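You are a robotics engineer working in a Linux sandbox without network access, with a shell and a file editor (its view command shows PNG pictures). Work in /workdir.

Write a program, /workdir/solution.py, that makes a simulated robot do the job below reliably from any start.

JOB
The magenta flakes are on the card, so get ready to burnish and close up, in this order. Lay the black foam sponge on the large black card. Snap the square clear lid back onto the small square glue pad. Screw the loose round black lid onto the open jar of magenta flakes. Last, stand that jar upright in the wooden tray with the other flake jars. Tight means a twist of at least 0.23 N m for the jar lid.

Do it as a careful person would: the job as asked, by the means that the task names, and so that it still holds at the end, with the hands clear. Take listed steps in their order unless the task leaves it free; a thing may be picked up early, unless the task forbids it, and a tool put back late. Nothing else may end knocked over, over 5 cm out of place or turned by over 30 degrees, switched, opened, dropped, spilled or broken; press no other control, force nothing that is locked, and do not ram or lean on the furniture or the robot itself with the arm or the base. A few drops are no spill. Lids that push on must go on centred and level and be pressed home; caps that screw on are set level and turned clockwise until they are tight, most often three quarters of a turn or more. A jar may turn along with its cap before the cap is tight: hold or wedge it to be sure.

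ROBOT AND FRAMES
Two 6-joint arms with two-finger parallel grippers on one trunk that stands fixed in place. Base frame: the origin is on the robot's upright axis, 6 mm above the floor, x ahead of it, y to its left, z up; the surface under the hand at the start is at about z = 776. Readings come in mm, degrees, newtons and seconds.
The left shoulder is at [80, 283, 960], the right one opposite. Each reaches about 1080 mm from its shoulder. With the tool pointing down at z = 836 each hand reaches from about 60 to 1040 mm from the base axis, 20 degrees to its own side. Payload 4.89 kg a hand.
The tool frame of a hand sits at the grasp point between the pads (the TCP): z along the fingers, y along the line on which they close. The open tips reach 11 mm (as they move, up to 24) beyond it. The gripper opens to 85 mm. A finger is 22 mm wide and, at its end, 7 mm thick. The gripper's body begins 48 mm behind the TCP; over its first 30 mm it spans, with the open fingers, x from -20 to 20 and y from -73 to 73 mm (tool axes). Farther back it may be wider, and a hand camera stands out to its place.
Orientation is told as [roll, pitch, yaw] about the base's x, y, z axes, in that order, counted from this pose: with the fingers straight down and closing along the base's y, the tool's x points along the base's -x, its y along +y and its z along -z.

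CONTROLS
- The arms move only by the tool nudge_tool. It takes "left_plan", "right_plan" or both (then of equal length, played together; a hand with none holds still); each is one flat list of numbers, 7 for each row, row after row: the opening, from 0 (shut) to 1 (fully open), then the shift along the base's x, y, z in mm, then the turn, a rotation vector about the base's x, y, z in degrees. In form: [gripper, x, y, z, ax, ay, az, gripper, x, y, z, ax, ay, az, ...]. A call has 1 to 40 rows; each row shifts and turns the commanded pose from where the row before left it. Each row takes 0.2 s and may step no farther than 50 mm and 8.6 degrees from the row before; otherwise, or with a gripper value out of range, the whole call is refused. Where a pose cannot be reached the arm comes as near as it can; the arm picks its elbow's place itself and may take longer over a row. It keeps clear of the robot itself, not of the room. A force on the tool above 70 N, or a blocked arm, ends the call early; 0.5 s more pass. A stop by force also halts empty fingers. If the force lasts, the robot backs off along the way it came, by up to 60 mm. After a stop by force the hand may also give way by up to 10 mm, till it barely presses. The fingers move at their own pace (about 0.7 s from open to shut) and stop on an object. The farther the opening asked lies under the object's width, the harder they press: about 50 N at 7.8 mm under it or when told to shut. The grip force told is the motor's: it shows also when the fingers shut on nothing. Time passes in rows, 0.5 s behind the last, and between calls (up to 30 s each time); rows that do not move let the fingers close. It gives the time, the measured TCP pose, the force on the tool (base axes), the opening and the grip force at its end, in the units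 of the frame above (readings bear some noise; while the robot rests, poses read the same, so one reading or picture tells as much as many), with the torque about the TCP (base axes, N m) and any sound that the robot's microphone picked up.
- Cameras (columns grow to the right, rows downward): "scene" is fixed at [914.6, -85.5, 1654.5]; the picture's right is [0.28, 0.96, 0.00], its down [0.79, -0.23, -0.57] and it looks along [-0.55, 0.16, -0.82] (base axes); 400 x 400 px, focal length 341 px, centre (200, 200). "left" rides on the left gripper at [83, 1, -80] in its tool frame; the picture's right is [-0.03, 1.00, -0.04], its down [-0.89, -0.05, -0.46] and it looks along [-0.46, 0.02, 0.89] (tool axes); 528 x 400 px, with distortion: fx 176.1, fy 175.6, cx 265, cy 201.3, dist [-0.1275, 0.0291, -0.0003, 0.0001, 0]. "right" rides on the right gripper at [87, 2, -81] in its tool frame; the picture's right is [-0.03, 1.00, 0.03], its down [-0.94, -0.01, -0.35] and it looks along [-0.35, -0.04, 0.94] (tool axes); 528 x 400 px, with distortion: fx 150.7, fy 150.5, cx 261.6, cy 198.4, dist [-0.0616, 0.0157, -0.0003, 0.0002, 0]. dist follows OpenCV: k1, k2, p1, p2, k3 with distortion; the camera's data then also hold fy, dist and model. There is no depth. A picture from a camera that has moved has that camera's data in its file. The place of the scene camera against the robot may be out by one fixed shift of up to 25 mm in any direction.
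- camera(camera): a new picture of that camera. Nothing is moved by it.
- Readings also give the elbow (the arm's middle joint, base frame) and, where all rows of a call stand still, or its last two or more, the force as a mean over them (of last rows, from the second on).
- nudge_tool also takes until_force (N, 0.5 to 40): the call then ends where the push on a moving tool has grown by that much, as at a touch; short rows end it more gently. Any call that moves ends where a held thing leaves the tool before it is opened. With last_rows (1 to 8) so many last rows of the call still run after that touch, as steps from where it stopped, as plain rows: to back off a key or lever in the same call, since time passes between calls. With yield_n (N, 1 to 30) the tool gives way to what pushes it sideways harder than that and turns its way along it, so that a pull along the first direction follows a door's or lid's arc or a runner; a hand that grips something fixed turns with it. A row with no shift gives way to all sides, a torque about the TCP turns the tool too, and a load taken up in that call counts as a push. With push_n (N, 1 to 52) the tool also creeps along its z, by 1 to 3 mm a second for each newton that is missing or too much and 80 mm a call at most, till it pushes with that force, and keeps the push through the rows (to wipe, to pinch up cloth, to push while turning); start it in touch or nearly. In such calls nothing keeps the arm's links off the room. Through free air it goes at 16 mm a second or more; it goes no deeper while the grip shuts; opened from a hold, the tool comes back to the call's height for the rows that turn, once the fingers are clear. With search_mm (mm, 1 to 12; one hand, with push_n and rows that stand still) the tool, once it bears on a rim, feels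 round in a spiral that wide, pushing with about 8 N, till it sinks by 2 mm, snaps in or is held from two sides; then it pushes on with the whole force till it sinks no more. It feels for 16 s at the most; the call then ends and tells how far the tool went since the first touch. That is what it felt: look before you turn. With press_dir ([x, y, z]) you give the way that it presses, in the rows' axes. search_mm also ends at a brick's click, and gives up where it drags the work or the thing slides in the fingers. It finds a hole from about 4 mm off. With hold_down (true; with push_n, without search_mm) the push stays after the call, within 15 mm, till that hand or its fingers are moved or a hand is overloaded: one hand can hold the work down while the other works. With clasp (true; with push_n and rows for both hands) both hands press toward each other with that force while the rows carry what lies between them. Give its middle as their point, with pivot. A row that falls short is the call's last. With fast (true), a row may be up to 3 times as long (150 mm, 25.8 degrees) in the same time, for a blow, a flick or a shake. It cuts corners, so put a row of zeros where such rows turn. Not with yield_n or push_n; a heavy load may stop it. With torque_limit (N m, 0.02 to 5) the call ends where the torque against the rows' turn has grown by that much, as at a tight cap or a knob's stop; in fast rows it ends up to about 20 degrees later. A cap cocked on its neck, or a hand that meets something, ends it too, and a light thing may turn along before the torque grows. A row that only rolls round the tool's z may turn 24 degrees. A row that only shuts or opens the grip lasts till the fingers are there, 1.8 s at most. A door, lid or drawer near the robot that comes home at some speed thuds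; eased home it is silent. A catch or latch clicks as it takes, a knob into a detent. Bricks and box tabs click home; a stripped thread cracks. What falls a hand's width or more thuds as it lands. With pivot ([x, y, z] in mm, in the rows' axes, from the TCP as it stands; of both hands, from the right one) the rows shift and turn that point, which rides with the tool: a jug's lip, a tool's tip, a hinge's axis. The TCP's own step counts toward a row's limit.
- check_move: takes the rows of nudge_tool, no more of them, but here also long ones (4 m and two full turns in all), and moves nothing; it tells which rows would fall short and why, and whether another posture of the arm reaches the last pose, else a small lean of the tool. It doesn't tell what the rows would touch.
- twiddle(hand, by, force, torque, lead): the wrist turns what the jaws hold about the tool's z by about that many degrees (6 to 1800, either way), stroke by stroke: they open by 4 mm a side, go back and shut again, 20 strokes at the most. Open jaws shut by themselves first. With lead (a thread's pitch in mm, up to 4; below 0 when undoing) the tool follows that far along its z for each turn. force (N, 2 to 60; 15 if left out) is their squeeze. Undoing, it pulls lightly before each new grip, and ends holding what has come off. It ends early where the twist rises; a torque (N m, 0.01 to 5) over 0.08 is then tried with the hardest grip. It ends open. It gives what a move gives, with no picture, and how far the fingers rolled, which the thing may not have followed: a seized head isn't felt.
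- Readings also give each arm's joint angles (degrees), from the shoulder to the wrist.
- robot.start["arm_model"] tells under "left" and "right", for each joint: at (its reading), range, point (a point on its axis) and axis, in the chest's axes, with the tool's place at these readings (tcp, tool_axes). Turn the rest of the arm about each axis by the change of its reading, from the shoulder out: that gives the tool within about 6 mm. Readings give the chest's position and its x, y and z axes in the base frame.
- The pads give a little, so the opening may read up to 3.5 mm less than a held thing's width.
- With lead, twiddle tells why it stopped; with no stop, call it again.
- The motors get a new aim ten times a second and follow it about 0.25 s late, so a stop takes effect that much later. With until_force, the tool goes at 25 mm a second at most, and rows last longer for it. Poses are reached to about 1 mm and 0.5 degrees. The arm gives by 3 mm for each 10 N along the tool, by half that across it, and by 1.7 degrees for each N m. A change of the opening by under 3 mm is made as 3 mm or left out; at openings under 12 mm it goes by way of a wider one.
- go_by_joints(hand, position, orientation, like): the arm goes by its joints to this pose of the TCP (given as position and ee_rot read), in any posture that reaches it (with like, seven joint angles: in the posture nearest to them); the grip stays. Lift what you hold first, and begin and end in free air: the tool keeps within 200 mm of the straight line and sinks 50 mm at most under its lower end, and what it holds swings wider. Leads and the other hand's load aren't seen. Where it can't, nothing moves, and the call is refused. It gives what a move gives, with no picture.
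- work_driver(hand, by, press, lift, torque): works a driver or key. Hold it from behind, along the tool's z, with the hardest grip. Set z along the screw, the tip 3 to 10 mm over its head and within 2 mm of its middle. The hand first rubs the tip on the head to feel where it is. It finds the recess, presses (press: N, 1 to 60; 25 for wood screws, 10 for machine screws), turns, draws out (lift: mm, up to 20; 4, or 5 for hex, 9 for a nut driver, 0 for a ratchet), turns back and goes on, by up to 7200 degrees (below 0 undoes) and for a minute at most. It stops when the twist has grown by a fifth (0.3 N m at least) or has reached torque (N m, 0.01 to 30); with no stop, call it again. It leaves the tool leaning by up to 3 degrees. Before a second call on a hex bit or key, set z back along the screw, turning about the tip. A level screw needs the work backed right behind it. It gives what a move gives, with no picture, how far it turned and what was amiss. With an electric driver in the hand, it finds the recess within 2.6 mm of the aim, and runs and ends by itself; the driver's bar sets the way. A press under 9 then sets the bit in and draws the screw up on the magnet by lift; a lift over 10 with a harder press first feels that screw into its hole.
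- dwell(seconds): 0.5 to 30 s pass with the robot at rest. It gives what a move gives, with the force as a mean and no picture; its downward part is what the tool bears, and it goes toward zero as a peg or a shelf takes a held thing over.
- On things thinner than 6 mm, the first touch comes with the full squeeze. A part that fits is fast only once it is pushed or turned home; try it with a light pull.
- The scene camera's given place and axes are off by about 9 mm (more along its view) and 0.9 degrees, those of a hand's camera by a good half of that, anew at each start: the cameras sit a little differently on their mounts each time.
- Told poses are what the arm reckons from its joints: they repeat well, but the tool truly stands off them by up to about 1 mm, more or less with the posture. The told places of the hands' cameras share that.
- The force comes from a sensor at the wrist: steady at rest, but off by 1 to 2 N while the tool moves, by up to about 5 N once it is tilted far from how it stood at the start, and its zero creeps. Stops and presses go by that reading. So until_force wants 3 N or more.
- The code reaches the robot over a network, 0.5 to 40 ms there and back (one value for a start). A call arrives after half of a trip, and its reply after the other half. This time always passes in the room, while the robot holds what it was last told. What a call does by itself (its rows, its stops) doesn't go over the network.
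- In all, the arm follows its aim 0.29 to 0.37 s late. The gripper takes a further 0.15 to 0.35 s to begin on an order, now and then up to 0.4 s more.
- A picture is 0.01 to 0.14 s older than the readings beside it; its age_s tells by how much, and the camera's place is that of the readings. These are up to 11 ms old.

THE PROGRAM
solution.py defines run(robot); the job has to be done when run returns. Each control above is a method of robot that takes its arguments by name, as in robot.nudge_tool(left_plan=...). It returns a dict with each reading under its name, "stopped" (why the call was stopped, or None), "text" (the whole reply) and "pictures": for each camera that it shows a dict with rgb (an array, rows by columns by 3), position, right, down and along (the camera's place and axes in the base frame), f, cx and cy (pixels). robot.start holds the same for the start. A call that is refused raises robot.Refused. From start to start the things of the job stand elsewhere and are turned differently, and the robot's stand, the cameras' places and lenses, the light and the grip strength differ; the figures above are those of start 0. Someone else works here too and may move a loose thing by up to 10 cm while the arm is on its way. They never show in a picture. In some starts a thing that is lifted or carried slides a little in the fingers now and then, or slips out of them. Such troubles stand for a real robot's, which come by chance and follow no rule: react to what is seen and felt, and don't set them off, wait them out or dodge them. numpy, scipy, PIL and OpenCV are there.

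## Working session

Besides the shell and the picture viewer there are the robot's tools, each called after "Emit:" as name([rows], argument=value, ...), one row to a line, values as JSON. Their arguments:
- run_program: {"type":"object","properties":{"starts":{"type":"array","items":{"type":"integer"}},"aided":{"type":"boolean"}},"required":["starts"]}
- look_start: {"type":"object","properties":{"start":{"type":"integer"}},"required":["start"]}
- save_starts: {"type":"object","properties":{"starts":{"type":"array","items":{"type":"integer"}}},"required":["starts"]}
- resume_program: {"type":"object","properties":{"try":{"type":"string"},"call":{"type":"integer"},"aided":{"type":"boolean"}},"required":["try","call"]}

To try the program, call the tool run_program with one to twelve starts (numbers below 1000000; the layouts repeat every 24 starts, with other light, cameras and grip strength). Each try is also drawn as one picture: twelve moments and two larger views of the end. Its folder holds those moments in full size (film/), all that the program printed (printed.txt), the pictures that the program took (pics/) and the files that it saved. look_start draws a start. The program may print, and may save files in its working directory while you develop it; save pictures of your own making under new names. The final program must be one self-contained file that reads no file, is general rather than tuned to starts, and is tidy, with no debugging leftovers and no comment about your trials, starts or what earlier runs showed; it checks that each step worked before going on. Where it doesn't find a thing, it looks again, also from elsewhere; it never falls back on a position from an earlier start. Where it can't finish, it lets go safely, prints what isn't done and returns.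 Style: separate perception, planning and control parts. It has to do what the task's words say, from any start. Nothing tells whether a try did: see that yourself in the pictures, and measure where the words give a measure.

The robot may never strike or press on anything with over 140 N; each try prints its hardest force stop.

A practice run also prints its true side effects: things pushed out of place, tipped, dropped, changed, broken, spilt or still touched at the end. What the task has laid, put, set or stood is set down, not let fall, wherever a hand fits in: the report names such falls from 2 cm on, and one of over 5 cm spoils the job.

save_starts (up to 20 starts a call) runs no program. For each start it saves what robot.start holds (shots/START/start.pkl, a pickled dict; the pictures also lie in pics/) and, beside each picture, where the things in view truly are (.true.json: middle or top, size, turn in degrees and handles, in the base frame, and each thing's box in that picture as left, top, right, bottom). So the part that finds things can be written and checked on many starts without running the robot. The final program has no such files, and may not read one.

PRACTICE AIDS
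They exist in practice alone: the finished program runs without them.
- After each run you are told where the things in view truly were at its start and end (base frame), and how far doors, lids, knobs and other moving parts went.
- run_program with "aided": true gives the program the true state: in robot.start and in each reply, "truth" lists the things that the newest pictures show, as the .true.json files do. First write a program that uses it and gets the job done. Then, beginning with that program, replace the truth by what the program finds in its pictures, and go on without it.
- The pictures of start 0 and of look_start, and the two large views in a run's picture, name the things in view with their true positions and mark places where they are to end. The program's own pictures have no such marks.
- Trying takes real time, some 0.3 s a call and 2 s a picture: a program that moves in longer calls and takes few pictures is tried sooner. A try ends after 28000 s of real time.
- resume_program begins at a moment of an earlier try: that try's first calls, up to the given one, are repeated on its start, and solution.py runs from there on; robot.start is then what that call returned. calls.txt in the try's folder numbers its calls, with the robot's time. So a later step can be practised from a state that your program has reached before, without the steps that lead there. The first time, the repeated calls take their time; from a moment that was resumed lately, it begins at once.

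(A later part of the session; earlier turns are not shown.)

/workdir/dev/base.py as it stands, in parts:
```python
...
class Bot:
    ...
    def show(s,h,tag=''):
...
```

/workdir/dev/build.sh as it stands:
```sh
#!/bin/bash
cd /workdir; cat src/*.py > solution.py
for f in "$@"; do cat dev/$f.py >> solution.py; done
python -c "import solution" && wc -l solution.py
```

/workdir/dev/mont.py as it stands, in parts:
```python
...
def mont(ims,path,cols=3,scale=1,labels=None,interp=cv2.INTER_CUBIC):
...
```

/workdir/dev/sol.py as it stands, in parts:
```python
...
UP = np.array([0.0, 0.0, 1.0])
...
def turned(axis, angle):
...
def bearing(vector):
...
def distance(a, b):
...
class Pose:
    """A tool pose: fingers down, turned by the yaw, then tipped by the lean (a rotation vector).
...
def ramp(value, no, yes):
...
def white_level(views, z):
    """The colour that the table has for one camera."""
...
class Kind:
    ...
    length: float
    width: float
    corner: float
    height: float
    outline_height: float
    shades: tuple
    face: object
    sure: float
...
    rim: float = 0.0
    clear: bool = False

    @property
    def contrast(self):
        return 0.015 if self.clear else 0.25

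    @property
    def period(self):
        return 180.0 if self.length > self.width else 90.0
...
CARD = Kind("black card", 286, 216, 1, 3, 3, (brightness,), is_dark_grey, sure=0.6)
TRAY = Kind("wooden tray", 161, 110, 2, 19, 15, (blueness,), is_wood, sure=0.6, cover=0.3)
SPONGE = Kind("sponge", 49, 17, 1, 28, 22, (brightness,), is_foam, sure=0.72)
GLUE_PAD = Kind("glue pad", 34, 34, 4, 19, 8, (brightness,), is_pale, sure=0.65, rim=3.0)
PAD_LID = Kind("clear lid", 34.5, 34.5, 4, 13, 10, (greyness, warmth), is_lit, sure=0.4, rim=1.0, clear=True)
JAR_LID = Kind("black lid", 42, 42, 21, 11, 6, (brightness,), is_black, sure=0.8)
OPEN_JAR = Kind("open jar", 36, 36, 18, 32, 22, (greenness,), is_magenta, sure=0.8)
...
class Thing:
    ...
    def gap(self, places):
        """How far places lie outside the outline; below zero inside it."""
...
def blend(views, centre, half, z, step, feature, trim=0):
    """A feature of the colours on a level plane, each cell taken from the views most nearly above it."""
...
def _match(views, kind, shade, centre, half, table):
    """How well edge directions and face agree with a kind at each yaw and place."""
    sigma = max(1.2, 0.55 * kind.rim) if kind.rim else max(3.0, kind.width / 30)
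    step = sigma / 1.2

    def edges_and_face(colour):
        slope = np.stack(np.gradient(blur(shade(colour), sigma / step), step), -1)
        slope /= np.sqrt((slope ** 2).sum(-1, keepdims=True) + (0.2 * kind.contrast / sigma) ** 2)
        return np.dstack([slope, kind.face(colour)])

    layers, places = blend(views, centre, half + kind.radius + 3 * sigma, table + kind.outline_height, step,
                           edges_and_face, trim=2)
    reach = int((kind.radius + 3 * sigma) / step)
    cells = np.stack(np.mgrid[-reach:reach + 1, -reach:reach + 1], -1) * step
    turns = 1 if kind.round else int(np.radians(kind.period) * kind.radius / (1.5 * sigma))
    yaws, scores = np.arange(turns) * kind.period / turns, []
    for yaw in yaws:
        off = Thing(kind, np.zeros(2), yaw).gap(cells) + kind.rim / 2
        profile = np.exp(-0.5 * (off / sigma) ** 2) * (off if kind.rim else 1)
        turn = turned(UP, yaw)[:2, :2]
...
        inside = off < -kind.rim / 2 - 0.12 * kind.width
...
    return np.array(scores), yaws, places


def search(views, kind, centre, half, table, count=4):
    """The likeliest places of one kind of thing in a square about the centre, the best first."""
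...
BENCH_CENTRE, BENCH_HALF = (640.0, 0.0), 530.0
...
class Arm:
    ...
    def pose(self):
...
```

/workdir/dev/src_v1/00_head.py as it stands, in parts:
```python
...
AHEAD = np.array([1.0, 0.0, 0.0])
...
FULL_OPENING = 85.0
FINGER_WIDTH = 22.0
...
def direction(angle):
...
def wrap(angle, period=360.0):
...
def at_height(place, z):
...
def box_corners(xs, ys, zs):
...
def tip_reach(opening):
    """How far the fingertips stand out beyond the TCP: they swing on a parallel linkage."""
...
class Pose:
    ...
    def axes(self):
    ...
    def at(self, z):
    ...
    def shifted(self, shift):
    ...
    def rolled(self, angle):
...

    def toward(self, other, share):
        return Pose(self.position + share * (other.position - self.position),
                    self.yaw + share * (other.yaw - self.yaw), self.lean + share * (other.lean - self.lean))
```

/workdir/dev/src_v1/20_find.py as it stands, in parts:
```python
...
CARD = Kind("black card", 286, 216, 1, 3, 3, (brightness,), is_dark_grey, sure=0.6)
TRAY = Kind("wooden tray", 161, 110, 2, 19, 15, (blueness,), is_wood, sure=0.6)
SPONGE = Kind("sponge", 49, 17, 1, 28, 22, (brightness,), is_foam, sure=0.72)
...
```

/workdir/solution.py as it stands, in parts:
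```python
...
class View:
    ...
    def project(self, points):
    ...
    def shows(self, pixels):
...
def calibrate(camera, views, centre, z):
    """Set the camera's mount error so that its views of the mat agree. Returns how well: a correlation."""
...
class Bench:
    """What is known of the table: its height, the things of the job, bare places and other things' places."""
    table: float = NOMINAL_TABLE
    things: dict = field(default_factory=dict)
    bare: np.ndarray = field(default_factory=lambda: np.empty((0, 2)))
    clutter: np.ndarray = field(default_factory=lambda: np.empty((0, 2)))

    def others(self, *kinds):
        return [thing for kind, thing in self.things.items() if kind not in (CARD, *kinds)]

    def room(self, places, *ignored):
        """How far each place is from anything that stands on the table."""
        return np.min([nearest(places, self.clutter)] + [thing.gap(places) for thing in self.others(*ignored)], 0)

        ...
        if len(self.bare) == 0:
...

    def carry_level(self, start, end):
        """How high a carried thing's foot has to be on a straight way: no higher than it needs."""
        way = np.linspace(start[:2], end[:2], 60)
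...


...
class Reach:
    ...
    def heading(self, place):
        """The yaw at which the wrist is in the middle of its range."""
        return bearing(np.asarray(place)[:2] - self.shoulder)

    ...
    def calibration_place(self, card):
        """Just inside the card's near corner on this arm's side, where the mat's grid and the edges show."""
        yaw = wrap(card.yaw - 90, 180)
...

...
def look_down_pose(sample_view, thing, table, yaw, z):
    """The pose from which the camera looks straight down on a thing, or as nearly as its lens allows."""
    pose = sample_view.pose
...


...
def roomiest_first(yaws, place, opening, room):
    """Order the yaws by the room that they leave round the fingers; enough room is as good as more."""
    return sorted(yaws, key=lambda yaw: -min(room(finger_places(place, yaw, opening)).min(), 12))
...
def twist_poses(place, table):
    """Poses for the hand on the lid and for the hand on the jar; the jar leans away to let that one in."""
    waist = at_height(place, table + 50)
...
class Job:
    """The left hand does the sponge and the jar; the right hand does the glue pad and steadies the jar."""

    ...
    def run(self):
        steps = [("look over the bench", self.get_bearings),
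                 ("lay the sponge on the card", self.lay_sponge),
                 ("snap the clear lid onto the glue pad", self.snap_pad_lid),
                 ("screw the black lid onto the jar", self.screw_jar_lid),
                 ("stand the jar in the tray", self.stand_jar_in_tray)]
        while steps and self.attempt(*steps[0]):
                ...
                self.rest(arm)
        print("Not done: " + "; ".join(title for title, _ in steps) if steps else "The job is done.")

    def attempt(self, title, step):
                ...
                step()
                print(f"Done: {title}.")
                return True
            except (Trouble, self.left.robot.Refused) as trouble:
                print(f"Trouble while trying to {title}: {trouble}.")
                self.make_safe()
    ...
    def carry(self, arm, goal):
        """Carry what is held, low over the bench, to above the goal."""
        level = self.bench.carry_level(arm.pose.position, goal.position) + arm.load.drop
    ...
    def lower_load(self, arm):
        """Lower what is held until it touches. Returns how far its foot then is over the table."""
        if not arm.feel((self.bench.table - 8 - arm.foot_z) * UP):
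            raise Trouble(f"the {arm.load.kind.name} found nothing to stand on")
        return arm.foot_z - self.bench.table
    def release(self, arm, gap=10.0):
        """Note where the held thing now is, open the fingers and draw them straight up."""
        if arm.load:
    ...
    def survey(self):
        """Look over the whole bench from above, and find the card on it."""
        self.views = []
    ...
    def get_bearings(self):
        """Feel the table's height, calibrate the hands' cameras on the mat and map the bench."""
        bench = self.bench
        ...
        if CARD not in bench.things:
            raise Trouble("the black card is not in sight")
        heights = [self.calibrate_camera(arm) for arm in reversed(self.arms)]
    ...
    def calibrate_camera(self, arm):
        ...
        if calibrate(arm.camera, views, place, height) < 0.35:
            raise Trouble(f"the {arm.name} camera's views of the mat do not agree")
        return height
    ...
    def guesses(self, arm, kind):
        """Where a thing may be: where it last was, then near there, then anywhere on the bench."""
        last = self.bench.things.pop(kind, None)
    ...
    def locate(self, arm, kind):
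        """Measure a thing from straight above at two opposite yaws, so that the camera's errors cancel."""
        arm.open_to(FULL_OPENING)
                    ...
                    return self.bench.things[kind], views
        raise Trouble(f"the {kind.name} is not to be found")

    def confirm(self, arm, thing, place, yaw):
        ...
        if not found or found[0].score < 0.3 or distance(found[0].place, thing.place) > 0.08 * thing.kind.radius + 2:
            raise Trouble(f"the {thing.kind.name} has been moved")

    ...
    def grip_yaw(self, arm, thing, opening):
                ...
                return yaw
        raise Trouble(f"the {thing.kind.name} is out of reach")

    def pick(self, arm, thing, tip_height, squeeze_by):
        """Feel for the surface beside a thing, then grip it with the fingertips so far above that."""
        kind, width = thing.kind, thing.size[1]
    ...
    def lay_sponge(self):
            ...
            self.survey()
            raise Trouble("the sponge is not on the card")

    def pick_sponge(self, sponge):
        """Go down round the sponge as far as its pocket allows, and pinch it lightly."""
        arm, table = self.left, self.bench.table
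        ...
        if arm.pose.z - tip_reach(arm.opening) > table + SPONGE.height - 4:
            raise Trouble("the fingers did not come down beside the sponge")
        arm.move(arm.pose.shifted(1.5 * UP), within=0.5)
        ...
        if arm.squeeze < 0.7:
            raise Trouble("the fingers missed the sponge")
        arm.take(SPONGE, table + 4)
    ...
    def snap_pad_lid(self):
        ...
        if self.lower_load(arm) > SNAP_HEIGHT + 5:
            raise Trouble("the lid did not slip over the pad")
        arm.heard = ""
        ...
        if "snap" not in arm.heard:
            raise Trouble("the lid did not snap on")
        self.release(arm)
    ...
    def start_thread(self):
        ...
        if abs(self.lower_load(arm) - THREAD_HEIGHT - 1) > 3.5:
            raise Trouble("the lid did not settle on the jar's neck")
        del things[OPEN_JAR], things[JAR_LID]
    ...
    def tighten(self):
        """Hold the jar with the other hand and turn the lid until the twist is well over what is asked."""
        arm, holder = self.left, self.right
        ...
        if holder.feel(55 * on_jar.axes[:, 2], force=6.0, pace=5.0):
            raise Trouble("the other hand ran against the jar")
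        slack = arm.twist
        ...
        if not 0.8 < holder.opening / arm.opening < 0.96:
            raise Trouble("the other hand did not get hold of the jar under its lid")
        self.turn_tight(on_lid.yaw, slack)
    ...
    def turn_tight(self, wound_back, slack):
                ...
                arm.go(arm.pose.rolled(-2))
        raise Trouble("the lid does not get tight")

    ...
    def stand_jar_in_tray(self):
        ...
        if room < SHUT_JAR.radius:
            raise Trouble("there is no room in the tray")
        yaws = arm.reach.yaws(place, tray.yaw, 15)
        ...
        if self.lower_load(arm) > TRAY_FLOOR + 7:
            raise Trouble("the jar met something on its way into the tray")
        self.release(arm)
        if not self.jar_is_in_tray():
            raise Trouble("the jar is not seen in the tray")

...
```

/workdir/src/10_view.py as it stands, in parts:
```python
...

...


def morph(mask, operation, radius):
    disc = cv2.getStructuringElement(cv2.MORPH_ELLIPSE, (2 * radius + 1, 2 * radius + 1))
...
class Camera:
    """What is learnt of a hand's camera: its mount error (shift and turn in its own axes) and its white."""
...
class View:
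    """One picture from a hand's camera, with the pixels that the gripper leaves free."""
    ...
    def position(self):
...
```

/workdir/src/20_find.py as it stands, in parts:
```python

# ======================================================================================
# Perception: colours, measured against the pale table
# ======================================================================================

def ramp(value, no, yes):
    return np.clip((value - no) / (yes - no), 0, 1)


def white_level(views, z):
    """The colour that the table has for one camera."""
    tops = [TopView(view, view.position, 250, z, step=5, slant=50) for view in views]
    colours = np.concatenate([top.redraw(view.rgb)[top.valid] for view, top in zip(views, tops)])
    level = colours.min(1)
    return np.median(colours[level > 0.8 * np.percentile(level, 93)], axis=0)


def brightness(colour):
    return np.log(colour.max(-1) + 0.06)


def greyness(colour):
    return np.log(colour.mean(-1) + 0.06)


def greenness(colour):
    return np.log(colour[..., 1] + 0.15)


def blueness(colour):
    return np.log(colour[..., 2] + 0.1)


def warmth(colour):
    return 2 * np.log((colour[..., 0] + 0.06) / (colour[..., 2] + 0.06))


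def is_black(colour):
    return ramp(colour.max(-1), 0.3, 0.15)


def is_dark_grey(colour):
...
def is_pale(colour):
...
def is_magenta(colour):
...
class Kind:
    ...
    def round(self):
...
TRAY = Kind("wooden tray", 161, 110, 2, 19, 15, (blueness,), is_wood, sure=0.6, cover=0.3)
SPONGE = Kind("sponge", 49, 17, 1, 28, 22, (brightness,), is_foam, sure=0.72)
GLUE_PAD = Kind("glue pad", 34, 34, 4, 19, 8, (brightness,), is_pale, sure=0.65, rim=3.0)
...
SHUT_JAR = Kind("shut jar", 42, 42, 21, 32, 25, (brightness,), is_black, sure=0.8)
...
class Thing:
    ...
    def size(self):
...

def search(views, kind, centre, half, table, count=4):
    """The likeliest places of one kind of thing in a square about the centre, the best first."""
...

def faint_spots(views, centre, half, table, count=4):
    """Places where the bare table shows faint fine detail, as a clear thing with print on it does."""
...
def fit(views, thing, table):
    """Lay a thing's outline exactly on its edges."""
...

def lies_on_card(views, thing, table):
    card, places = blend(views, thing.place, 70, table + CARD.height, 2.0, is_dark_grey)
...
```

Emit:
run_program(starts=[0], aided=true)

```text
start 0: the program ran to its end; ended at 10 s after 194 calls; force stops 0; side effects: none; picture: runs/017_start0/film.png
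truly, at the start (base frame, mm): burnishing sponge middle [742.0, 281.0, 789.0]; large black card middle [610.0, -14.0, 776.0], its own corners [[487.0, 117.0, 776.0], [517.0, -167.0, 776.0], [732.0, -145.0, 777.0], [702.0, 140.0, 776.0]], 100% lying open; mini stamp pad middle [311.0, -191.0, 781.0], turned 52.0 degrees; magenta flake jar middle [365.0, 173.0, 787.0], turned 146.0 degrees; wooden jar tray top [311.0, 327.0, 777.0], turned -176.0 degrees; heart stamp middle [630.0, 373.0, 798.0], turned -110.0 degrees; pen cap middle [627.0, -272.0, 782.0], turned -93.0 degrees; ring stamp middle [544.0, 421.0, 798.0], turned -71.0 degrees; soft mop brush middle [497.0, 402.0, 781.0], turned -6.0 degrees; glue pen middle [579.0, -268.0, 782.0], turned -93.0 degrees; small non-stick sheet middle [789.0, -290.0, 776.0], its own corners [[825.0, -201.0, 776.0], [694.0, -274.0, 776.0], [753.0, -379.0, 776.0], [884.0, -306.0, 776.0]], 100% lying open; star stamp middle [720.0, 476.0, 798.0], turned -137.0 degrees; jar lid middle [619.0, 544.0, 797.0], turned -48.0 degrees; blister tray middle [734.0, 278.0, 784.0], turned -77.0 degrees; jar lid middle [361.0, 357.0, 801.0], turned -143.0 degrees; jar lid middle [364.0, 304.0, 801.0], turned 142.0 degrees
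truly, at the end (base frame, mm): burnishing sponge middle [742.0, 281.0, 789.0]; large black card middle [610.0, -14.0, 776.0], its own corners [[487.0, 117.0, 776.0], [517.0, -167.0, 776.0], [732.0, -145.0, 777.0], [702.0, 140.0, 776.0]], 100% lying open; mini stamp pad middle [311.0, -191.0, 781.0], turned 52.0 degrees; magenta flake jar middle [365.0, 173.0, 787.0], turned 146.0 degrees; wooden jar tray top [311.0, 327.0, 777.0], turned -176.0 degrees; ring stamp middle [544.0, 421.0, 798.0], turned -71.0 degrees; jar lid middle [361.0, 357.0, 801.0], turned -143.0 degrees; soft mop brush middle [497.0, 402.0, 781.0], turned -6.0 degrees; green flake jar middle [361.0, 357.0, 791.0], turned -143.0 degrees; jar lid middle [364.0, 304.0, 801.0], turned 142.0 degrees; gold flake jar middle [364.0, 304.0, 791.0], turned 142.0 degrees; jar lid middle [619.0, 544.0, 797.0], turned -48.0 degrees; small dish middle [561.0, 617.0, 788.0], turned -140.0 degrees; card blank middle [591.0, -571.0, 774.0], its own corners [[514.0, -524.0, 774.0], [521.0, -629.0, 774.0], [669.0, -618.0, 774.0], [661.0, -513.0, 774.0]], 100% lying open; jar lid middle [312.0, 300.0, 801.0], turned 167.0 degrees; wooden jar tray middle [311.0, 327.0, 782.0], turned -176.0 degrees
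[ 60.  419.8]
 -50  -90:   265  255  245  225  210  195
 -50    0:   265  255  245  230  220   ok
 -50   90:   265  255  245  225  210  195
 -50  150:   265  255  245  225  195  185
 -25  -90:   265  255  245  225  210  195
 -25    0:   265  255  245  230  220   ok
 -25   90:   265  255  245  225  210  195
 -25  150:   265  255  245  225  195  185
   0  -90:   265  255  245  225  210  210
   0    0:   265  255  245  230  220  210
   0   90:   265  255  245  225  210  210
   0  150:   265  255  245  225  205  210
  25  -90:   265  255  245  225  210  205
  25    0:   265  255  245  230  215  205
  25   90:   265  255  245  225  210  205
  25  150:   265  255  245  225  200  205
[  60.  -420.2]
 -50    0:   265  255  245  230  220   ok
 -25    0:   265  255  245  230  220   ok
   0    0:   265  255  245  230  220  210
  25    0:   265  255  245  230  215  205
```

```bash
cd /workdir && cp -r src dev/src_v1 && cat > dev/data.py <<'E'
import sys,glob,pickle,os,time
sys.path.insert(0,'/workdir/dev')
from mont import mont
import numpy as np
np.set_printoptions(precision=2,suppress=True,linewidth=170)
src=''.join(open(f).read() for f in sorted(glob.glob('/workdir/src/*.py')))
open('/workdir/dev/sol.py','w').write(src)
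from sol import *
import sol
RUNS={int(d.split('start')[1]):d for d in sorted(glob.glob('/workdir/runs/009_*')+glob.glob('/workdir/runs/010_*'))}
def load(s): return pickle.load(open(RUNS[s]+'/log.pkl','rb'))
def truth(L,upto=None):
    T={}
    z=[t for e in L for t in e['truth'] if t['name']=='mini stamp pad'][0]['foot_top_z'][0]
    for i,e in enumerate(L):
        for t in e['truth']:
            n=t['name']
            if n=='wooden jar tray': t=dict(t,centre=t.get('top',t.get('centre'))); n='tray'
            if 'centre' not in t: continue
            if n=='jar lid' and t['foot_top_z'][0]>z+8: continue
            if upto is None or i<=upto or n not in T: T[n]=t
    T['z']=z
    return T
CAL=pickle.load(open('/workdir/dev/cal.pkl','rb'))
NAMES={'large black card':CARD,'tray':TRAY,'burnishing sponge':SPONGE,'mini stamp pad':GLUE_PAD,'pad lid':PAD_LID,'jar lid':JAR_LID,'magenta flake jar':OPEN_JAR}
def prep(s):
    L=load(s)
    for e in L: e['truth']=e['state']['truth']
    z=truth(L)['z']; cams={h:Camera(np.array(CAL[s,h][0])) for h in('left','right')}
    for e in L:
        h=e['cam']; st=e['state']
        if h!='scene':
            turn=Rotation.from_euler('xyz',st[h+'_ee_rot'],degrees=True).as_matrix()
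            sw=np.cross(UP,turn[:,2]); si=np.linalg.norm(sw)+1e-12; lean=sw/si*np.degrees(np.arctan2(si,turn[2,2]))
            e['view']=View(e['pic'],cams[h],Pose(np.array(st[h+'_position']),bearing(turned(lean,-1)@turn[:,0]),lean),st[h+'_width'])
    for h in cams: cams[h].white=white_level([e['view'] for e in L if e['cam']==h and e['tag']=='survey'],z)
    return L,z
def prep2(d):
    D=pickle.load(open('/workdir/runs/%s/log.pkl'%d,'rb')); cams={h:Camera(**c) for h,c in D['cams'].items()}
    for e in D['log']:
        v=View.__new__(View); v.__dict__.update(e['view']); v.rgb=v.rgb.astype(np.float32); v.camera=cams[e['arm']]; v.pose=Pose(**v.pose); e['view']=v
        e['truth']=e['truth'] or []
    return D['log'],D['table'],D
def topimg(V,c,half,z,step): return blend(V,c,half,z,step,lambda c:c)[0]*200
E
python - <<'E'
import re
p='src/20_find.py'; s=open(p).read()
old=s[s.index("    for yaw in yaws:\n        off = Thing"):s.index("    return np.array(scores), yaws, places")]
new='''    for yaw in yaws:
        off = Thing(kind, np.zeros(2), yaw).gap(cells) + kind.rim / 2
        profile = np.exp(-0.5 * (off / sigma) ** 2) * (off if kind.rim else 1)
        turn = turned(UP, yaw)[:2, :2]
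        normals, slopes = np.stack(np.gradient(off, step), -1) @ turn, layers[..., :2] @ turn
        ends, sides = (correlate(slopes[..., i], profile * normals[..., i])
                       / np.sum(np.abs(profile) * normals[..., i] ** 2) for i in range(2))
        inside = off < -kind.rim / 2 - 0.12 * kind.width
        cover = correlate(layers[..., 2], inside / inside.sum())
        scores.append(np.sqrt(np.maximum(ends * sides, 0)) * ramp(cover, 0.3 * kind.cover, kind.cover))
'''
s=s.replace(old,new)
s=s.replace("    rim: float = 0.0\n","    cover: float = 0.7\n    rim: float = 0.0\n")
s=s.replace("is_wood, sure=0.6)","is_wood, sure=0.6, cover=0.3)")
open(p,'w').write(s)
p='src/10_view.py'; s=open(p).read()
s=s.replace('''def morph(''','''def correlate(image, kernel):
    return cv2.filter2D(np.asarray(image, np.float32), -1, kernel, borderType=cv2.BORDER_CONSTANT)


def morph(''',1)
open(p,'w').write(s)
E
cat > dev/t_a.py <<'E'
from data import *
def ok(p): return p[0]>215 and min(distance(p,(60,420)),distance(p,(60,-420)))<1030
for s in sorted(RUNS):
    L,z=prep(s); T=truth(L,9)
    V=[e['view'] for e in L if e['tag']=='survey' and e['cam']!='scene']; out=[]
    for n,k in NAMES.items():
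        if k.clear or k is CARD: continue
        F=[f for f in search(V,k,BENCH_CENTRE,BENCH_HALF,z,count=8) if ok(f.place)]
        g=[f.score for f in F if distance(f.place,T[n]['centre'])<15]; o=[f for f in F if distance(f.place,T[n]['centre'])>=15]
        out.append('%s %.2f (%.2f %4d,%4d)'%(k.name[-4:],g[0] if g else 0,*((o[0].score,*o[0].place) if o else (0,0,0))))
    print('%2d'%s,' '.join(out))
E
cd dev && time python t_a.py
```

```text
 0 tray 0.86 (0.48  793,-280) onge 0.90 (0.67  365, -47)  pad 0.78 (0.49  309, 308)  lid 0.97 (0.46  927,  27)  jar 0.96 (0.45  680,  43)
 2 tray 0.64 (0.45  952,-384) onge 0.87 (0.69  775, 422)  pad 0.80 (0.49  777, 451)  lid 0.97 (0.72 1037, 187)  jar 0.91 (0.65  835, -92)
 3 tray 0.52 (0.44  787,-338) onge 0.93 (0.72  680, 480)  pad 0.75 (0.46  337, 156)  lid 0.97 (0.54  907,   2)  jar 0.78 (0.60  320,  23)
 4 tray 0.83 (0.50  802,-301) onge 0.91 (0.75  377, -29)  pad 0.56 (0.44  328, 289)  lid 0.95 (0.57  955,  40)  jar 0.75 (0.32  703,  58)
 5 tray 0.83 (0.50  833,-329) onge 0.95 (0.76  775, 502)  pad 0.83 (0.47  511, 297)  lid 0.96 (0.73  852, 227)  jar 0.86 (0.47  760, -24)
 7 tray 0.80 (0.51  964,-222) onge 0.92 (0.78  382, -52)  pad 0.65 (0.46  324, 194)  lid 0.94 (0.50  942, -12)  jar 0.95 (0.60  498, 455)
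 8 tray 0.72 (0.46  955,-451) onge 0.00 (0.62  287, 187)  pad 0.84 (0.45  887, 401)  lid 0.97 (0.63  965, 112)  jar 0.97 (0.53 1038,-187)
10 tray 0.82 (0.49  815,-338) onge 0.95 (0.70  662, 462)  pad 0.60 (0.45  418, 285)  lid 0.95 (0.57  892, -62)  jar 0.88 (0.53  885, -69)
13 tray 0.86 (0.45  940,-307) onge 0.93 (0.73  510, -79)  pad 0.74 (0.47  753, 522)  lid 0.97 (0.74  880, 255)  jar 0.92 (0.56  618, 428)
14 tray 0.74 (0.48  848,-310) onge 0.97 (0.77  362, 412)  pad 0.85 (0.39  372, 442)  lid 0.96 (0.69  805, 282)  jar 0.95 (0.50  743,  48)
16 tray 0.88 (0.52  882,-292) onge 0.90 (0.75 1025, 172)  pad 0.00 (0.45  327, 220)  lid 0.96 (0.51  932,  67)  jar 0.66 (0.49  688,  73)
17 tray 0.86 (0.47  793,-402) onge 0.91 (0.78  407, -82)  pad 0.88 (0.47  742, 479)  lid 0.97 (0.66  250, 162)  jar 0.98 (0.50  905,-104)
real	1m0.925s
user	0m59.198s
sys	0m2.177s
```

```bash
cd /workdir && python - <<'E'
p='src/20_find.py'; s=open(p).read()
s=s.replace("scores.append(np.sqrt(np.maximum(ends * sides, 0)) * ramp(cover, 0.3 * kind.cover, kind.cover))","edge = np.sign(sides) * np.sqrt(np.maximum(ends * sides, 0))\n        scores.append(edge * ramp(cover, 0.3 * kind.cover, kind.cover))")
open(p,'w').write(s)
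E
cd dev && cat > t_b.py <<'E'
from data import *
ims=[];lab=[]
for s,n,h in [(16,'mini stamp pad',60),(4,'mini stamp pad',60),(10,'mini stamp pad',60),(8,'burnishing sponge',60),(3,'tray',120),(2,'tray',120),(16,'magenta flake jar',60),(7,'jar lid',60)]:
    L,z=prep(s); T=truth(L,9); k=NAMES[n]
    V=[e['view'] for e in L if e['tag']=='survey' and e['cam']!='scene']
    if s==16 and k is GLUE_PAD: print([v.pose.position[:2].round() for v in V])
    ims.append(topimg(V,T[n]['centre'],h,z+k.outline_height,h/100)); lab.append('%d %s'%(s,n))
    print(s,n,[(f.place-T[n]['centre'][:2],round(f.score,2)) for f in search(V,k,T[n]['centre'],50,z,2)])
mont(ims,'../dbg/a.png',4,1.25,lab)
E
python t_b.py
```

```text
[array([850., 230.]), array([ 850., -230.]), array([640., 230.]), array([ 640., -230.]), array([430., 230.]), array([ 430., -230.])]
16 mini stamp pad [(array([-7.21, 38.17]), 0.1), (array([25.79, 31.29]), 0.07)]
4 mini stamp pad [(array([-1.71,  1.04]), 0.56), (array([ -3.08, -36.08]), 0.12)]
10 mini stamp pad [(array([-0.33, -0.33]), 0.59), (array([-16.83,  29.92]), 0.22)]
8 burnishing sponge [(array([-12.17,  12.83]), 0.43)]
3 tray [(array([28.67, 19.51]), 0.52)]
2 tray [(array([1.17, 4.23]), 0.65)]
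16 magenta flake jar [(array([-2. , -9.5]), 0.66), (array([-2., 18.]), 0.34)]
7 jar lid [(array([0., 0.]), 0.94)]
```

View /workdir/dbg/a.png

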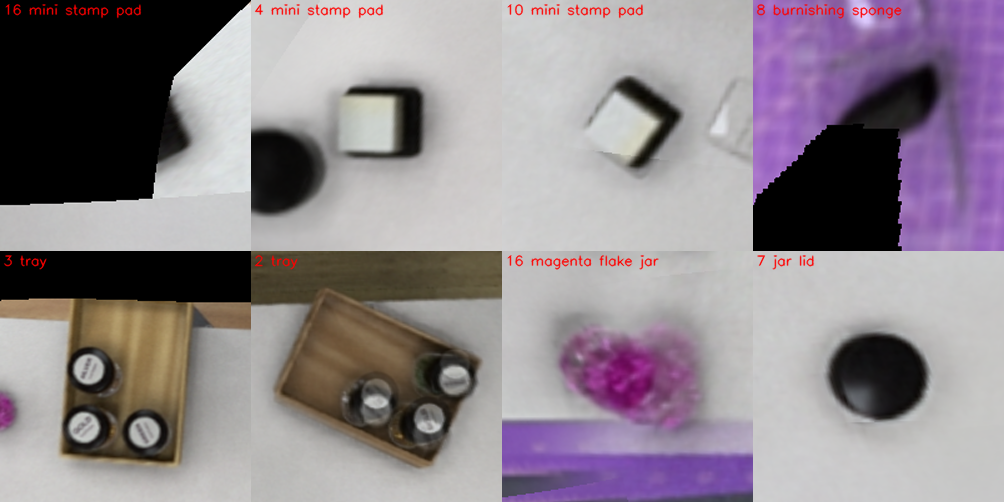

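```bash
cd /workdir && python - <<'E'
p='src/00_head.py'; s=open(p).read()
s=s.replace('''    def toward(self, other, share):''','''    def by_tips(self, opening):
        """The pose that has the fingertips where this one has the TCP."""
        return self.shifted(-tip_reach(opening) * self.axes[:, 2])

    def toward(self, other, share):''')
open(p,'w').write(s)
p='src/20_find.py'; s=open(p).read()
s=s.replace("is_foam, sure=0.72)","is_foam, sure=0.65)")
s=s[:s.index("def lies_on_card")]+'''# ======================================================================================
# Perception: the state of the bench
# ======================================================================================

def map_surface(views, centre, half, table, things):
    """Places well inside the bare table, and places on the table or mat where some other thing stands."""
    step = 3.0
    layers, places = blend(views, centre, half, table, step,
                           lambda colour: np.dstack([is_pale(colour), is_magenta(colour) > 0]))
    flat = layers.sum(-1) > 0.4
    for thing in things:
        flat |= thing.gap(places) < 10 + thing.kind.height
    clutter = morph(ndimage.binary_fill_holes(flat) & ~flat, cv2.MORPH_OPEN, 3)
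    return places[ndimage.distance_transform_edt(layers[..., 0] > 0.6) * step > 45], places[clutter]


def is_in_place(views, thing, table):
    found = search(views, thing.kind, thing.place, 30, table, count=1)
    return bool(found) and found[0].score > 0.3 and distance(found[0].place, thing.place) < 6


def lies_on_card(views, thing, table):
    card, places = blend(views, thing.place, 70, table + CARD.height, 2.0, is_dark_grey)
    return card[np.abs(thing.gap(places) - 15) < 5].mean() > 0.7


def tray_contents(views, tray, table):
    """The places in the tray where something stands."""
    wood, places = blend(views, tray.place, TRAY.radius + 10, table + SHUT_JAR.height, 2.0, is_wood)
    return places[morph((wood[..., 0] < 0.3) & (tray.gap(places) < -3), cv2.MORPH_OPEN, 5)]


def is_bare_wood(views, place, table):
    wood, places = blend(views, place, SHUT_JAR.radius, table + TRAY.outline_height, 2.0, is_wood)
    return wood[Thing(SHUT_JAR, place).gap(places) < 0].mean() > 0.8


def holds_shut_jar(views, tray, table):
    """Whether a plain black lid shows in the tray; the other jars' lids bear white labels."""
    found = search(views, SHUT_JAR, tray.place, TRAY.radius, table, count=1)
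    return bool(found) and found[0].score > 0.7 and tray.gap(found[0].place) < 4 - SHUT_JAR.radius
'''
open(p,'w').write(s)
E
cat > src/30_plan.py <<'E'


# ======================================================================================
# Planning
# ======================================================================================

NOMINAL_TABLE = 776.0
BENCH_CENTRE, BENCH_HALF = (640.0, 0.0), 530.0
ROBOT_FRONT = 215.0
SURVEY_HEIGHT = 200.0
CARRY_HEIGHT = 39.0
CLUTTER_HEIGHT = 48.0
WRIST_LENGTH = 242.0
LEAST_SPAN, MOST_SPAN = 282.0, 885.0
TWIST_LEAN = 30.0


def nearest(places, points):
    return KDTree(points).query(places)[0] if len(points) else np.full(len(places), 1e3)


@dataclass
class Bench:
    """What is known of the table: its height, the things of the job, bare places and other things' places."""
    table: float = NOMINAL_TABLE
    things: dict = field(default_factory=dict)
    bare: np.ndarray = field(default_factory=lambda: np.empty((0, 2)))
    clutter: np.ndarray = field(default_factory=lambda: np.empty((0, 2)))

    def note(self, thing):
        self.things[thing.kind] = thing

    def others(self, *kinds):
        return [thing for kind, thing in self.things.items() if kind not in (CARD, *kinds)]

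    def room(self, places, *ignored):
        """How far each place is from anything that stands on the table."""
        return np.min([nearest(places, self.clutter)] + [thing.gap(places) for thing in self.others(*ignored)], 0)

    def free_place(self, wish, *ignored):
        """A place on the bare table near the wish, in easy reach and with room for a hand round it."""
        places = self.bare[(self.bare[:, 0] > 330) & (np.abs(self.bare[:, 1]) < 300)]
        if len(places) == 0:
            places = box_corners(range(340, 480, 10), range(-290, 300, 10), [0])[:, :2]
        cramped = np.maximum(55 - self.room(places, *ignored), 0)
        return places[np.argmin(np.linalg.norm(places - np.asarray(wish)[:2], axis=1) + 20 * cramped)]

    def carry_level(self, start, end):
        """How high a carried thing's foot has to be on a straight way: no higher than it needs."""
        way = np.linspace(start[:2], end[:2], 60)
        return self.table + (CLUTTER_HEIGHT + 6 if nearest(way, self.clutter).min() < 35 else CARRY_HEIGHT)


@dataclass(frozen=True)
class Reach:
    """Where an arm's first axis stands and how far its wrist is set off sideways; the poses that suit it."""
    base: np.ndarray
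    offset: float

    @property
    def side(self):
        return float(np.sign(self.base[1]))

    def span(self, place):
        return distance(place, self.base)

    def outward(self, place):
        return bearing(np.asarray(place)[:2] - self.base)

    def heading(self, place):
        """The yaw at which the wrist is in the middle of its range."""
        return self.outward(place) - np.degrees(np.arcsin(np.clip(self.offset / self.span(place), -1, 1)))

    def covers(self, place):
        return place[0] > ROBOT_FRONT and self.span(place) < MOST_SPAN + 0.6 * WRIST_LENGTH

    def yaws(self, place, yaw, period):
        """The yaws within the wrist's range that grip alike, the easiest first."""
        heading = self.heading(place)
        offsets = wrap(yaw - heading + np.arange(0, 360, period))
        return [heading + offset for offset in sorted(offsets, key=abs) if abs(offset) < 140]

    def within(self, pose):
        """The nearest pose that is neither too far out nor too close in."""
        span = self.span(pose.position)
        change = np.clip(span, np.interp(pose.z, [800, 850, 980], [275, 242, 222]), MOST_SPAN) - span
        return pose.shifted(change * at_height(direction(self.outward(pose.position)), 0))

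    def leaned(self, pose):
        """Tip the fingers as far as it takes to keep the wrist in reach, about their closing line if that helps."""
        outward = self.outward(pose.position)
        way = outward + np.clip(pose.yaw - outward, -50, 50)
        axis = at_height(direction(way - 90 if self.span(pose.position) > LEAST_SPAN else way + 90), 0)
        for angle in range(0, 46):
            pose = replace(pose, lean=angle * axis)
            if LEAST_SPAN <= self.span(pose.position - WRIST_LENGTH * pose.axes[:, 2]) <= MOST_SPAN:
                break
        return pose

    def rest_pose(self):
        return Pose(np.array([430, 480 * self.side, NOMINAL_TABLE + SURVEY_HEIGHT]), 0.0)

    def survey_poses(self):
        places = [(340, 390), (340, 130), (510, 130), (680, 130), (860, 130), (850, 330), (680, 390), (510, 390)]
        return [Pose(np.array([x, y * self.side, NOMINAL_TABLE + SURVEY_HEIGHT]), 0.0) for x, y in places]

    def calibration_place(self, card):
        """Just inside the card's near corner on this arm's side, where the mat's grid and the edges show."""
        yaw = wrap(card.yaw - 90, 180)
        inset = card.size / 2 - 35
        return card.place - inset[1] * direction(yaw) + self.side * inset[0] * direction(yaw + 90)

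    def calibration_poses(self, place, z):
        stations = [((0, 0, 80), -100), ((50, 0, 80), 0), ((20, -50 * self.side, 130), 0), ((0, 0, 80), 100)]
        return [self.within(Pose(at_height(place, z) + shift, self.heading(place) + yaw)) for shift, yaw in stations]


def look_down_pose(sample_view, thing, table, yaw, z):
    """The pose from which the camera looks straight down on a thing, or as nearly as its lens allows."""
    pose = sample_view.pose
    eye = turned(UP, -pose.yaw) @ (sample_view.position - pose.position)
    depth = z + eye[2] - table - thing.kind.height
    behind = np.arange(-depth / 2, depth, 2.0)
    line = sample_view.position - depth * UP - np.outer(behind, at_height(direction(pose.yaw), 0))
    seen_behind = behind[sample_view.shows(sample_view.project(line))].max()
    ahead = max(thing.kind.radius + 14 - seen_behind, 0)
    return Pose(at_height(thing.place, z) - turned(UP, yaw) @ [eye[0] + ahead, eye[1], 0], yaw)


def finger_places(place, yaw, opening):
    span = opening / 2 + np.array([0, 5, 10])
    corners = box_corners(np.linspace(-0.5, 0.5, 4) * FINGER_WIDTH, [*span, *-span], [0])
    return place + (corners @ turned(UP, yaw).T)[:, :2]


def roomiest_first(yaws, place, opening, room):
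    """Order the yaws by the room that they leave round the fingers; enough room is as good as more."""
    return sorted(yaws, key=lambda yaw: -min(room(finger_places(place, yaw, opening)).min(), 12))


def tray_pose(reach, tray, contents, table):
    """Where the fingertips stand the jar: as far as can be from walls and contents. Also the room there."""
    offsets = np.arange(-TRAY.radius, TRAY.radius, 1.5)
    places = tray.place + box_corners(offsets, offsets, [0])[:, :2]
    room = np.minimum(-tray.gap(places) - 4, nearest(places, contents))
    place = places[room.argmax()]
    yaws = reach.outward(place) + np.array([0, 15, -15, 30, -30, 45, -45])
    yaw = roomiest_first(yaws, place, SHUT_JAR.width, lambda fingers: nearest(fingers, contents) + 8)[0]
    return reach.leaned(Pose(at_height(place, table + SHUT_JAR.outline_height), yaw)), room.max()


def twist_poses(place, table):
    """Poses for the hand on the lid and for the hand on the jar; the jar leans away to let that one in."""
    waist = at_height(place, table + 50)
    on_lid = Pose(waist, -40.0, -TWIST_LEAN * AHEAD)
    on_jar = Pose(waist, -90.0, (90 - TWIST_LEAN) * AHEAD)
    return on_lid.shifted(-39 * on_lid.axes[:, 2]), on_jar.shifted(-13 * on_jar.axes[:, 2])
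E
cat > src/40_control.py <<'E'


# ======================================================================================
# Control
# ======================================================================================

MOST_ROWS = 40
QUICK, STEADY, GENTLE = 45.0, 20.0, 2.0


class Trouble(Exception):
    """A step went otherwise than planned; it may be tried again."""


class Link:
    """The robot, its latest readings and the sounds that it has heard."""

    def __init__(self, robot):
        self.robot, self.reading, self.heard = robot, robot.start, ""

    def call(self, control, **arguments):
        try:
            return getattr(self.robot, control)(**arguments)
        except self.robot.Refused as refusal:
            raise Trouble(f"the robot refused ({refusal})") from refusal

    def nudge(self, **arguments):
        self.reading = self.call("nudge_tool", **arguments)
        self.heard += str(self.reading.get("heard", ""))
        return self.reading["stopped"]


@dataclass(frozen=True)
class Load:
    """What a hand holds, the pose it was taken in, how far its foot is under the TCP, and how the grip read."""
    kind: Kind
    grip: Pose
    drop: float
    width: float
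    squeeze: float


def rows_along(poses, pace, turn_pace):
    """The rows of shifts and turns that lead evenly from each pose to the next."""
    path = [poses[0]]
    for start, goal in zip(poses, poses[1:]):
        turn = abs(goal.yaw - start.yaw) + np.linalg.norm(goal.lean - start.lean)
        count = int(max(np.linalg.norm(goal.position - start.position) / pace, turn / turn_pace)) + 1
        path += [start.toward(goal, (row + 1) / count) for row in range(count)]
    return [[*(after.position - before.position),
             *Rotation.from_matrix(after.axes @ before.axes.T).as_rotvec(degrees=True)]
            for before, after in zip(path, path[1:])]


class Arm:
    """One arm with its hand and camera. All moves start from the measured pose."""

    def __init__(self, link, name):
        self.link, self.name = link, name
        model = link.reading["arm_model"][name]
        base = np.array(model["point"][0])
        self.reach = Reach((base + link.reading["chest position"])[:2], (model["tcp"] - base) @ model["axis"][1])
        self.camera = Camera()
        self.sample_view = None
        self.asked_opening = FULL_OPENING
        self.load = None

    def _read(self, key):
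        return np.asarray(self.link.reading[f"{self.name}_{key}"], float)

    @property
    def pose(self):
        position = self._read("position")
        turn = Rotation.from_euler("xyz", self._read("ee_rot"), degrees=True).as_matrix()
        swing = np.cross(UP, turn[:, 2])
        sine = np.linalg.norm(swing) + 1e-12
        lean = swing / sine * np.degrees(np.arctan2(sine, turn[2, 2]))
        heading = self.reach.heading(position)
        return Pose(position, heading + wrap(bearing(turned(lean, -1) @ turn[:, 0]) - heading), lean)

    @property
    def opening(self):
        return float(self._read("width"))

    @property
    def tips(self):
        """The point midway between the fingertips."""
        return self.pose.position + tip_reach(self.opening) * self.pose.axes[:, 2]

    @property
    def lowest(self):
        """The height of the fingers' lowest edge."""
        return float(self.tips[2] - np.abs(self.pose.axes[2, :2]) @ [FINGER_WIDTH, self.opening] / 2)

    @property
    def foot(self):
        """The height of the foot of what is held."""
        return self.pose.z - self.load.drop

    @property
    def squeeze(self):
        return float(self._read("grasp_force"))

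    @property
    def push(self):
        return float(self._read("contact_force")[2])

    @property
    def twist(self):
        """The torque that resists a clockwise turn about the fingers' direction."""
        return float(-self._read("torque") @ self.pose.axes[:, 2])

    def holds(self):
        load = self.load
        return load is not None and self.opening > load.width - 2.5 and self.squeeze > 0.3 * load.squeeze

    def look(self):
        picture = self.link.call("camera", camera=self.name)["pictures"][self.name]
        return View(picture, self.camera, self.pose, self.opening)

    def _plan(self, rows):
        grip = self.asked_opening / FULL_OPENING
        return {f"{self.name}_plan": [float(number) for row in rows for number in (grip, *row)]}

    def _play(self, rows, **options):
        """Play rows and let the hand settle. Returns why it stopped early, if it did."""
        rows = rows + [np.zeros(6)] * 2
        for first in range(0, len(rows), MOST_ROWS):
            stopped = self.link.nudge(**self._plan(rows[first:first + MOST_ROWS]), **options)
            if self.load and not self.holds():
                raise Trouble(f"the {self.load.kind.name} has slipped out of the fingers")
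            if stopped:
                return stopped
        return None

    def can_follow(self, poses):
        rows = rows_along([self.pose, *poses], 150, 45)
        return "every row is in reach" in self.link.call("check_move", **self._plan(rows))["text"]

    def go(self, goal, pace=QUICK, turn_pace=8.0, **options):
        return self._play(rows_along([self.pose, goal], pace, turn_pace), **options)

    def move(self, goal, pace=QUICK, within=2.0):
        """Move through free air and make sure of arriving."""
        for tries_left in (2, 1, 0):
            miss = np.linalg.norm(goal.position - self.pose.position) + 40 * np.abs(goal.axes - self.pose.axes).max()
            if miss < (within if tries_left else 4):
                return
            if not tries_left or self.go(goal, pace):
                raise Trouble(f"the {self.name} hand did not get to its place")

    def feel(self, shift, force=4.0, pace=GENTLE):
        """Move slowly until something resists with this force. Returns whether something did."""
        return bool(self.go(self.pose.shifted(shift), pace, until_force=force))

    def press(self, force):
        self.go(self.pose, push_n=force)

    def ease_off(self):
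        """Take the push away without lifting."""
        for _ in range(4):
            if self.push > 4:
                self.go(self.pose.shifted((self.push - 1) / 3 * UP), GENTLE)

    def open_to(self, opening):
        self.asked_opening = float(np.clip(opening, 0, FULL_OPENING))
        self._play([])

    def take(self, kind, foot):
        self.load = Load(kind, self.pose, self.pose.z - foot, self.opening, self.squeeze)

    def let_go(self, gap=10.0):
        self.load = None
        self.open_to(self.opening + gap)

    def regrip(self, pose):
        """Open round what is held, turn the wrist back to this pose and grip again."""
        load, asked = self.load, self.asked_opening
        self.let_go()
        self.move(pose, within=0.8)
        self.load = load
        self.open_to(asked)
E
cat > src/50_job.py <<'E'


# ======================================================================================
# The job
# ======================================================================================

TRIES = 6
CLEAR_HEIGHT = 75.0
LOOK_HEIGHTS = {SPONGE: 120.0, TRAY: 160.0}
SPONGE_FOOT = 4.0
PAD_LID_FOOT, PAD_LID_TOP = 7.0, 18.7
JAR_LID_FOOT_LOOSE, JAR_LID_FOOT_SHUT = 20.0, 18.0
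TRAY_FLOOR = 4.0
TIGHT = 0.42


class Worker:
    """The two arms at the bench: moving about, looking, gripping and setting down."""

    def __init__(self, robot):
        self.link = Link(robot)
        self.left, self.right = self.arms = Arm(self.link, "left"), Arm(self.link, "right")
        self.bench = Bench()
        self.survey_views = []

    # ---- Moving about -----------------------------------------------------------------

    def route(self, start, goal):
        """Up, across and down."""
        far = distance(start.position, goal.position) > 250
        level = max(goal.z, self.bench.table + (140 if far else CLEAR_HEIGHT))
        return [start.at(max(start.z, level)), goal.at(level), goal]

    def travel(self, arm, goal, within=2.0):
        for pose in self.route(arm.pose, goal):
            arm.move(pose, within=within if pose is goal else 2.0)

    def rest(self, arm):
        self.travel(arm, arm.reach.rest_pose())

    def make_way_for(self, arm):
        self.rest(self.right if arm is self.left else self.left)

    def touch(self, arm, pose, height):
        """Come down slowly from this height over the table. Returns the height of what the fingertips meet."""
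        self.travel(arm, pose.at(self.bench.table + height).by_tips(arm.opening), within=0.5)
        if not arm.feel(-(height + 25) * UP):
            raise Trouble("the fingers met nothing")
        return arm.lowest - self.bench.table

    # ---- Looking ----------------------------------------------------------------------

    def views_from(self, arm, poses):
        views = []
        for pose in poses:
            self.travel(arm, pose)
            if arm.asked_opening < FULL_OPENING:
                arm.open_to(FULL_OPENING)
            views.append(arm.look())
        return views

    def survey(self):
        """Look over the whole bench from above, and find the card on it."""
        self.survey_views = []
        for arm in self.arms:
            self.make_way_for(arm)
            views = self.views_from(arm, arm.reach.survey_poses())
            arm.sample_view, arm.camera.white = views[0], white_level(views, self.bench.table)
            self.survey_views += views
        self.note_from_survey(CARD)

    def note_from_survey(self, kind):
        found = self.candidates(self.survey_views, kind, BENCH_CENTRE, BENCH_HALF)
        if found:
            self.bench.note(found[0])

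    def candidates(self, views, kind, centre, half):
        """Places that are worth a closer look: in reach, and not taken up by other things."""
        if kind.clear:
            found = faint_spots(views, centre, half, self.bench.table, count=8)
        else:
            found = search(views, kind, centre, half, self.bench.table, count=8)
        others = self.bench.others(kind, TRAY if kind is SHUT_JAR else kind)
        return [thing for thing in found
                if thing.score > 0.45 and any(arm.reach.covers(thing.place) for arm in self.arms)
                and all(other.gap(thing.place) > min(kind.width / 3, 12) for other in others)][:4]

    def get_bearings(self):
        """Feel the table's height, calibrate the hands' cameras on the mat and map the bench."""
        bench = self.bench
        self.survey()
        if CARD not in bench.things:
            raise Trouble("the black card is not in sight")
        heights = [self.calibrate_camera(arm) for arm in reversed(self.arms)]
        bench.table = float(np.mean(heights)) - CARD.height
        for kind in (CARD, TRAY, JAR_LID, OPEN_JAR, GLUE_PAD, SPONGE, PAD_LID):
            self.note_from_survey(kind)
        bench.bare, bench.clutter = map_surface(self.survey_views, BENCH_CENTRE, BENCH_HALF, bench.table,
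                                                bench.things.values())

    def calibrate_camera(self, arm):
        """Touch the card, and look at that place from several sides. Returns the card's level."""
        place = arm.reach.calibration_place(self.bench.things[CARD])
        self.make_way_for(arm)
        arm.open_to(20)
        level = self.bench.table + self.touch(arm, Pose(at_height(place, 0), arm.reach.heading(place)), 45)
        arm.camera.mount = np.zeros(6)
        views = self.views_from(arm, arm.reach.calibration_poses(place, level))
        if calibrate(arm.camera, views, place, level) < 0.35:
            raise Trouble(f"the {arm.name} camera's views of the mat do not agree")
        return level

    def views_down_on(self, arm, thing, turns, height):
        """Look down on a place at several yaws, all swung round as far as the arm needs. Empty if out of reach."""
        self.make_way_for(arm)
        table = self.bench.table
        for swing in (0, 30, -30, 60, -60):
            yaws = arm.reach.outward(thing.place) + swing * arm.reach.side + np.array(turns)
            poses = [arm.reach.within(look_down_pose(arm.sample_view, thing, table, yaw, table + height))
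                     for yaw in (yaws if arm.pose.yaw < yaws.mean() else yaws[::-1])]
            if arm.can_follow(self.route(arm.pose, poses[0]) + poses[1:]):
                return self.views_from(arm, poses)
        return []

    def guesses(self, arm, kind):
        """Where a thing may be: where it last was, then near there, then anywhere on the bench."""
        last = self.bench.things.pop(kind, None)
        if last:
            yield last
            views = self.views_down_on(arm, last, (-120, 0, 120), 160)
            yield from self.candidates(views, kind, last.place, 170)[:2] if views else []
        self.survey()
        yield from self.candidates(self.survey_views, kind, BENCH_CENTRE, BENCH_HALF)

    def locate(self, arm, kind):
        """Measure a thing from straight above at two opposite yaws, so that the camera's errors cancel."""
        for guess in self.guesses(arm, kind):
            for _ in range(3):
                views = self.views_down_on(arm, guess, (-90, 90), LOOK_HEIGHTS.get(kind, CLEAR_HEIGHT))
                found = views and search(views, kind, guess.place, 35, self.bench.table, count=1)
                if not found or found[0].score < 0.6 * kind.sure:
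                    break
                centred, guess = distance(found[0].place, guess.place) < 13, found[0]
                if centred and guess.score < kind.sure:
                    break
                if centred:
                    self.bench.note(fit(views, guess, self.bench.table))
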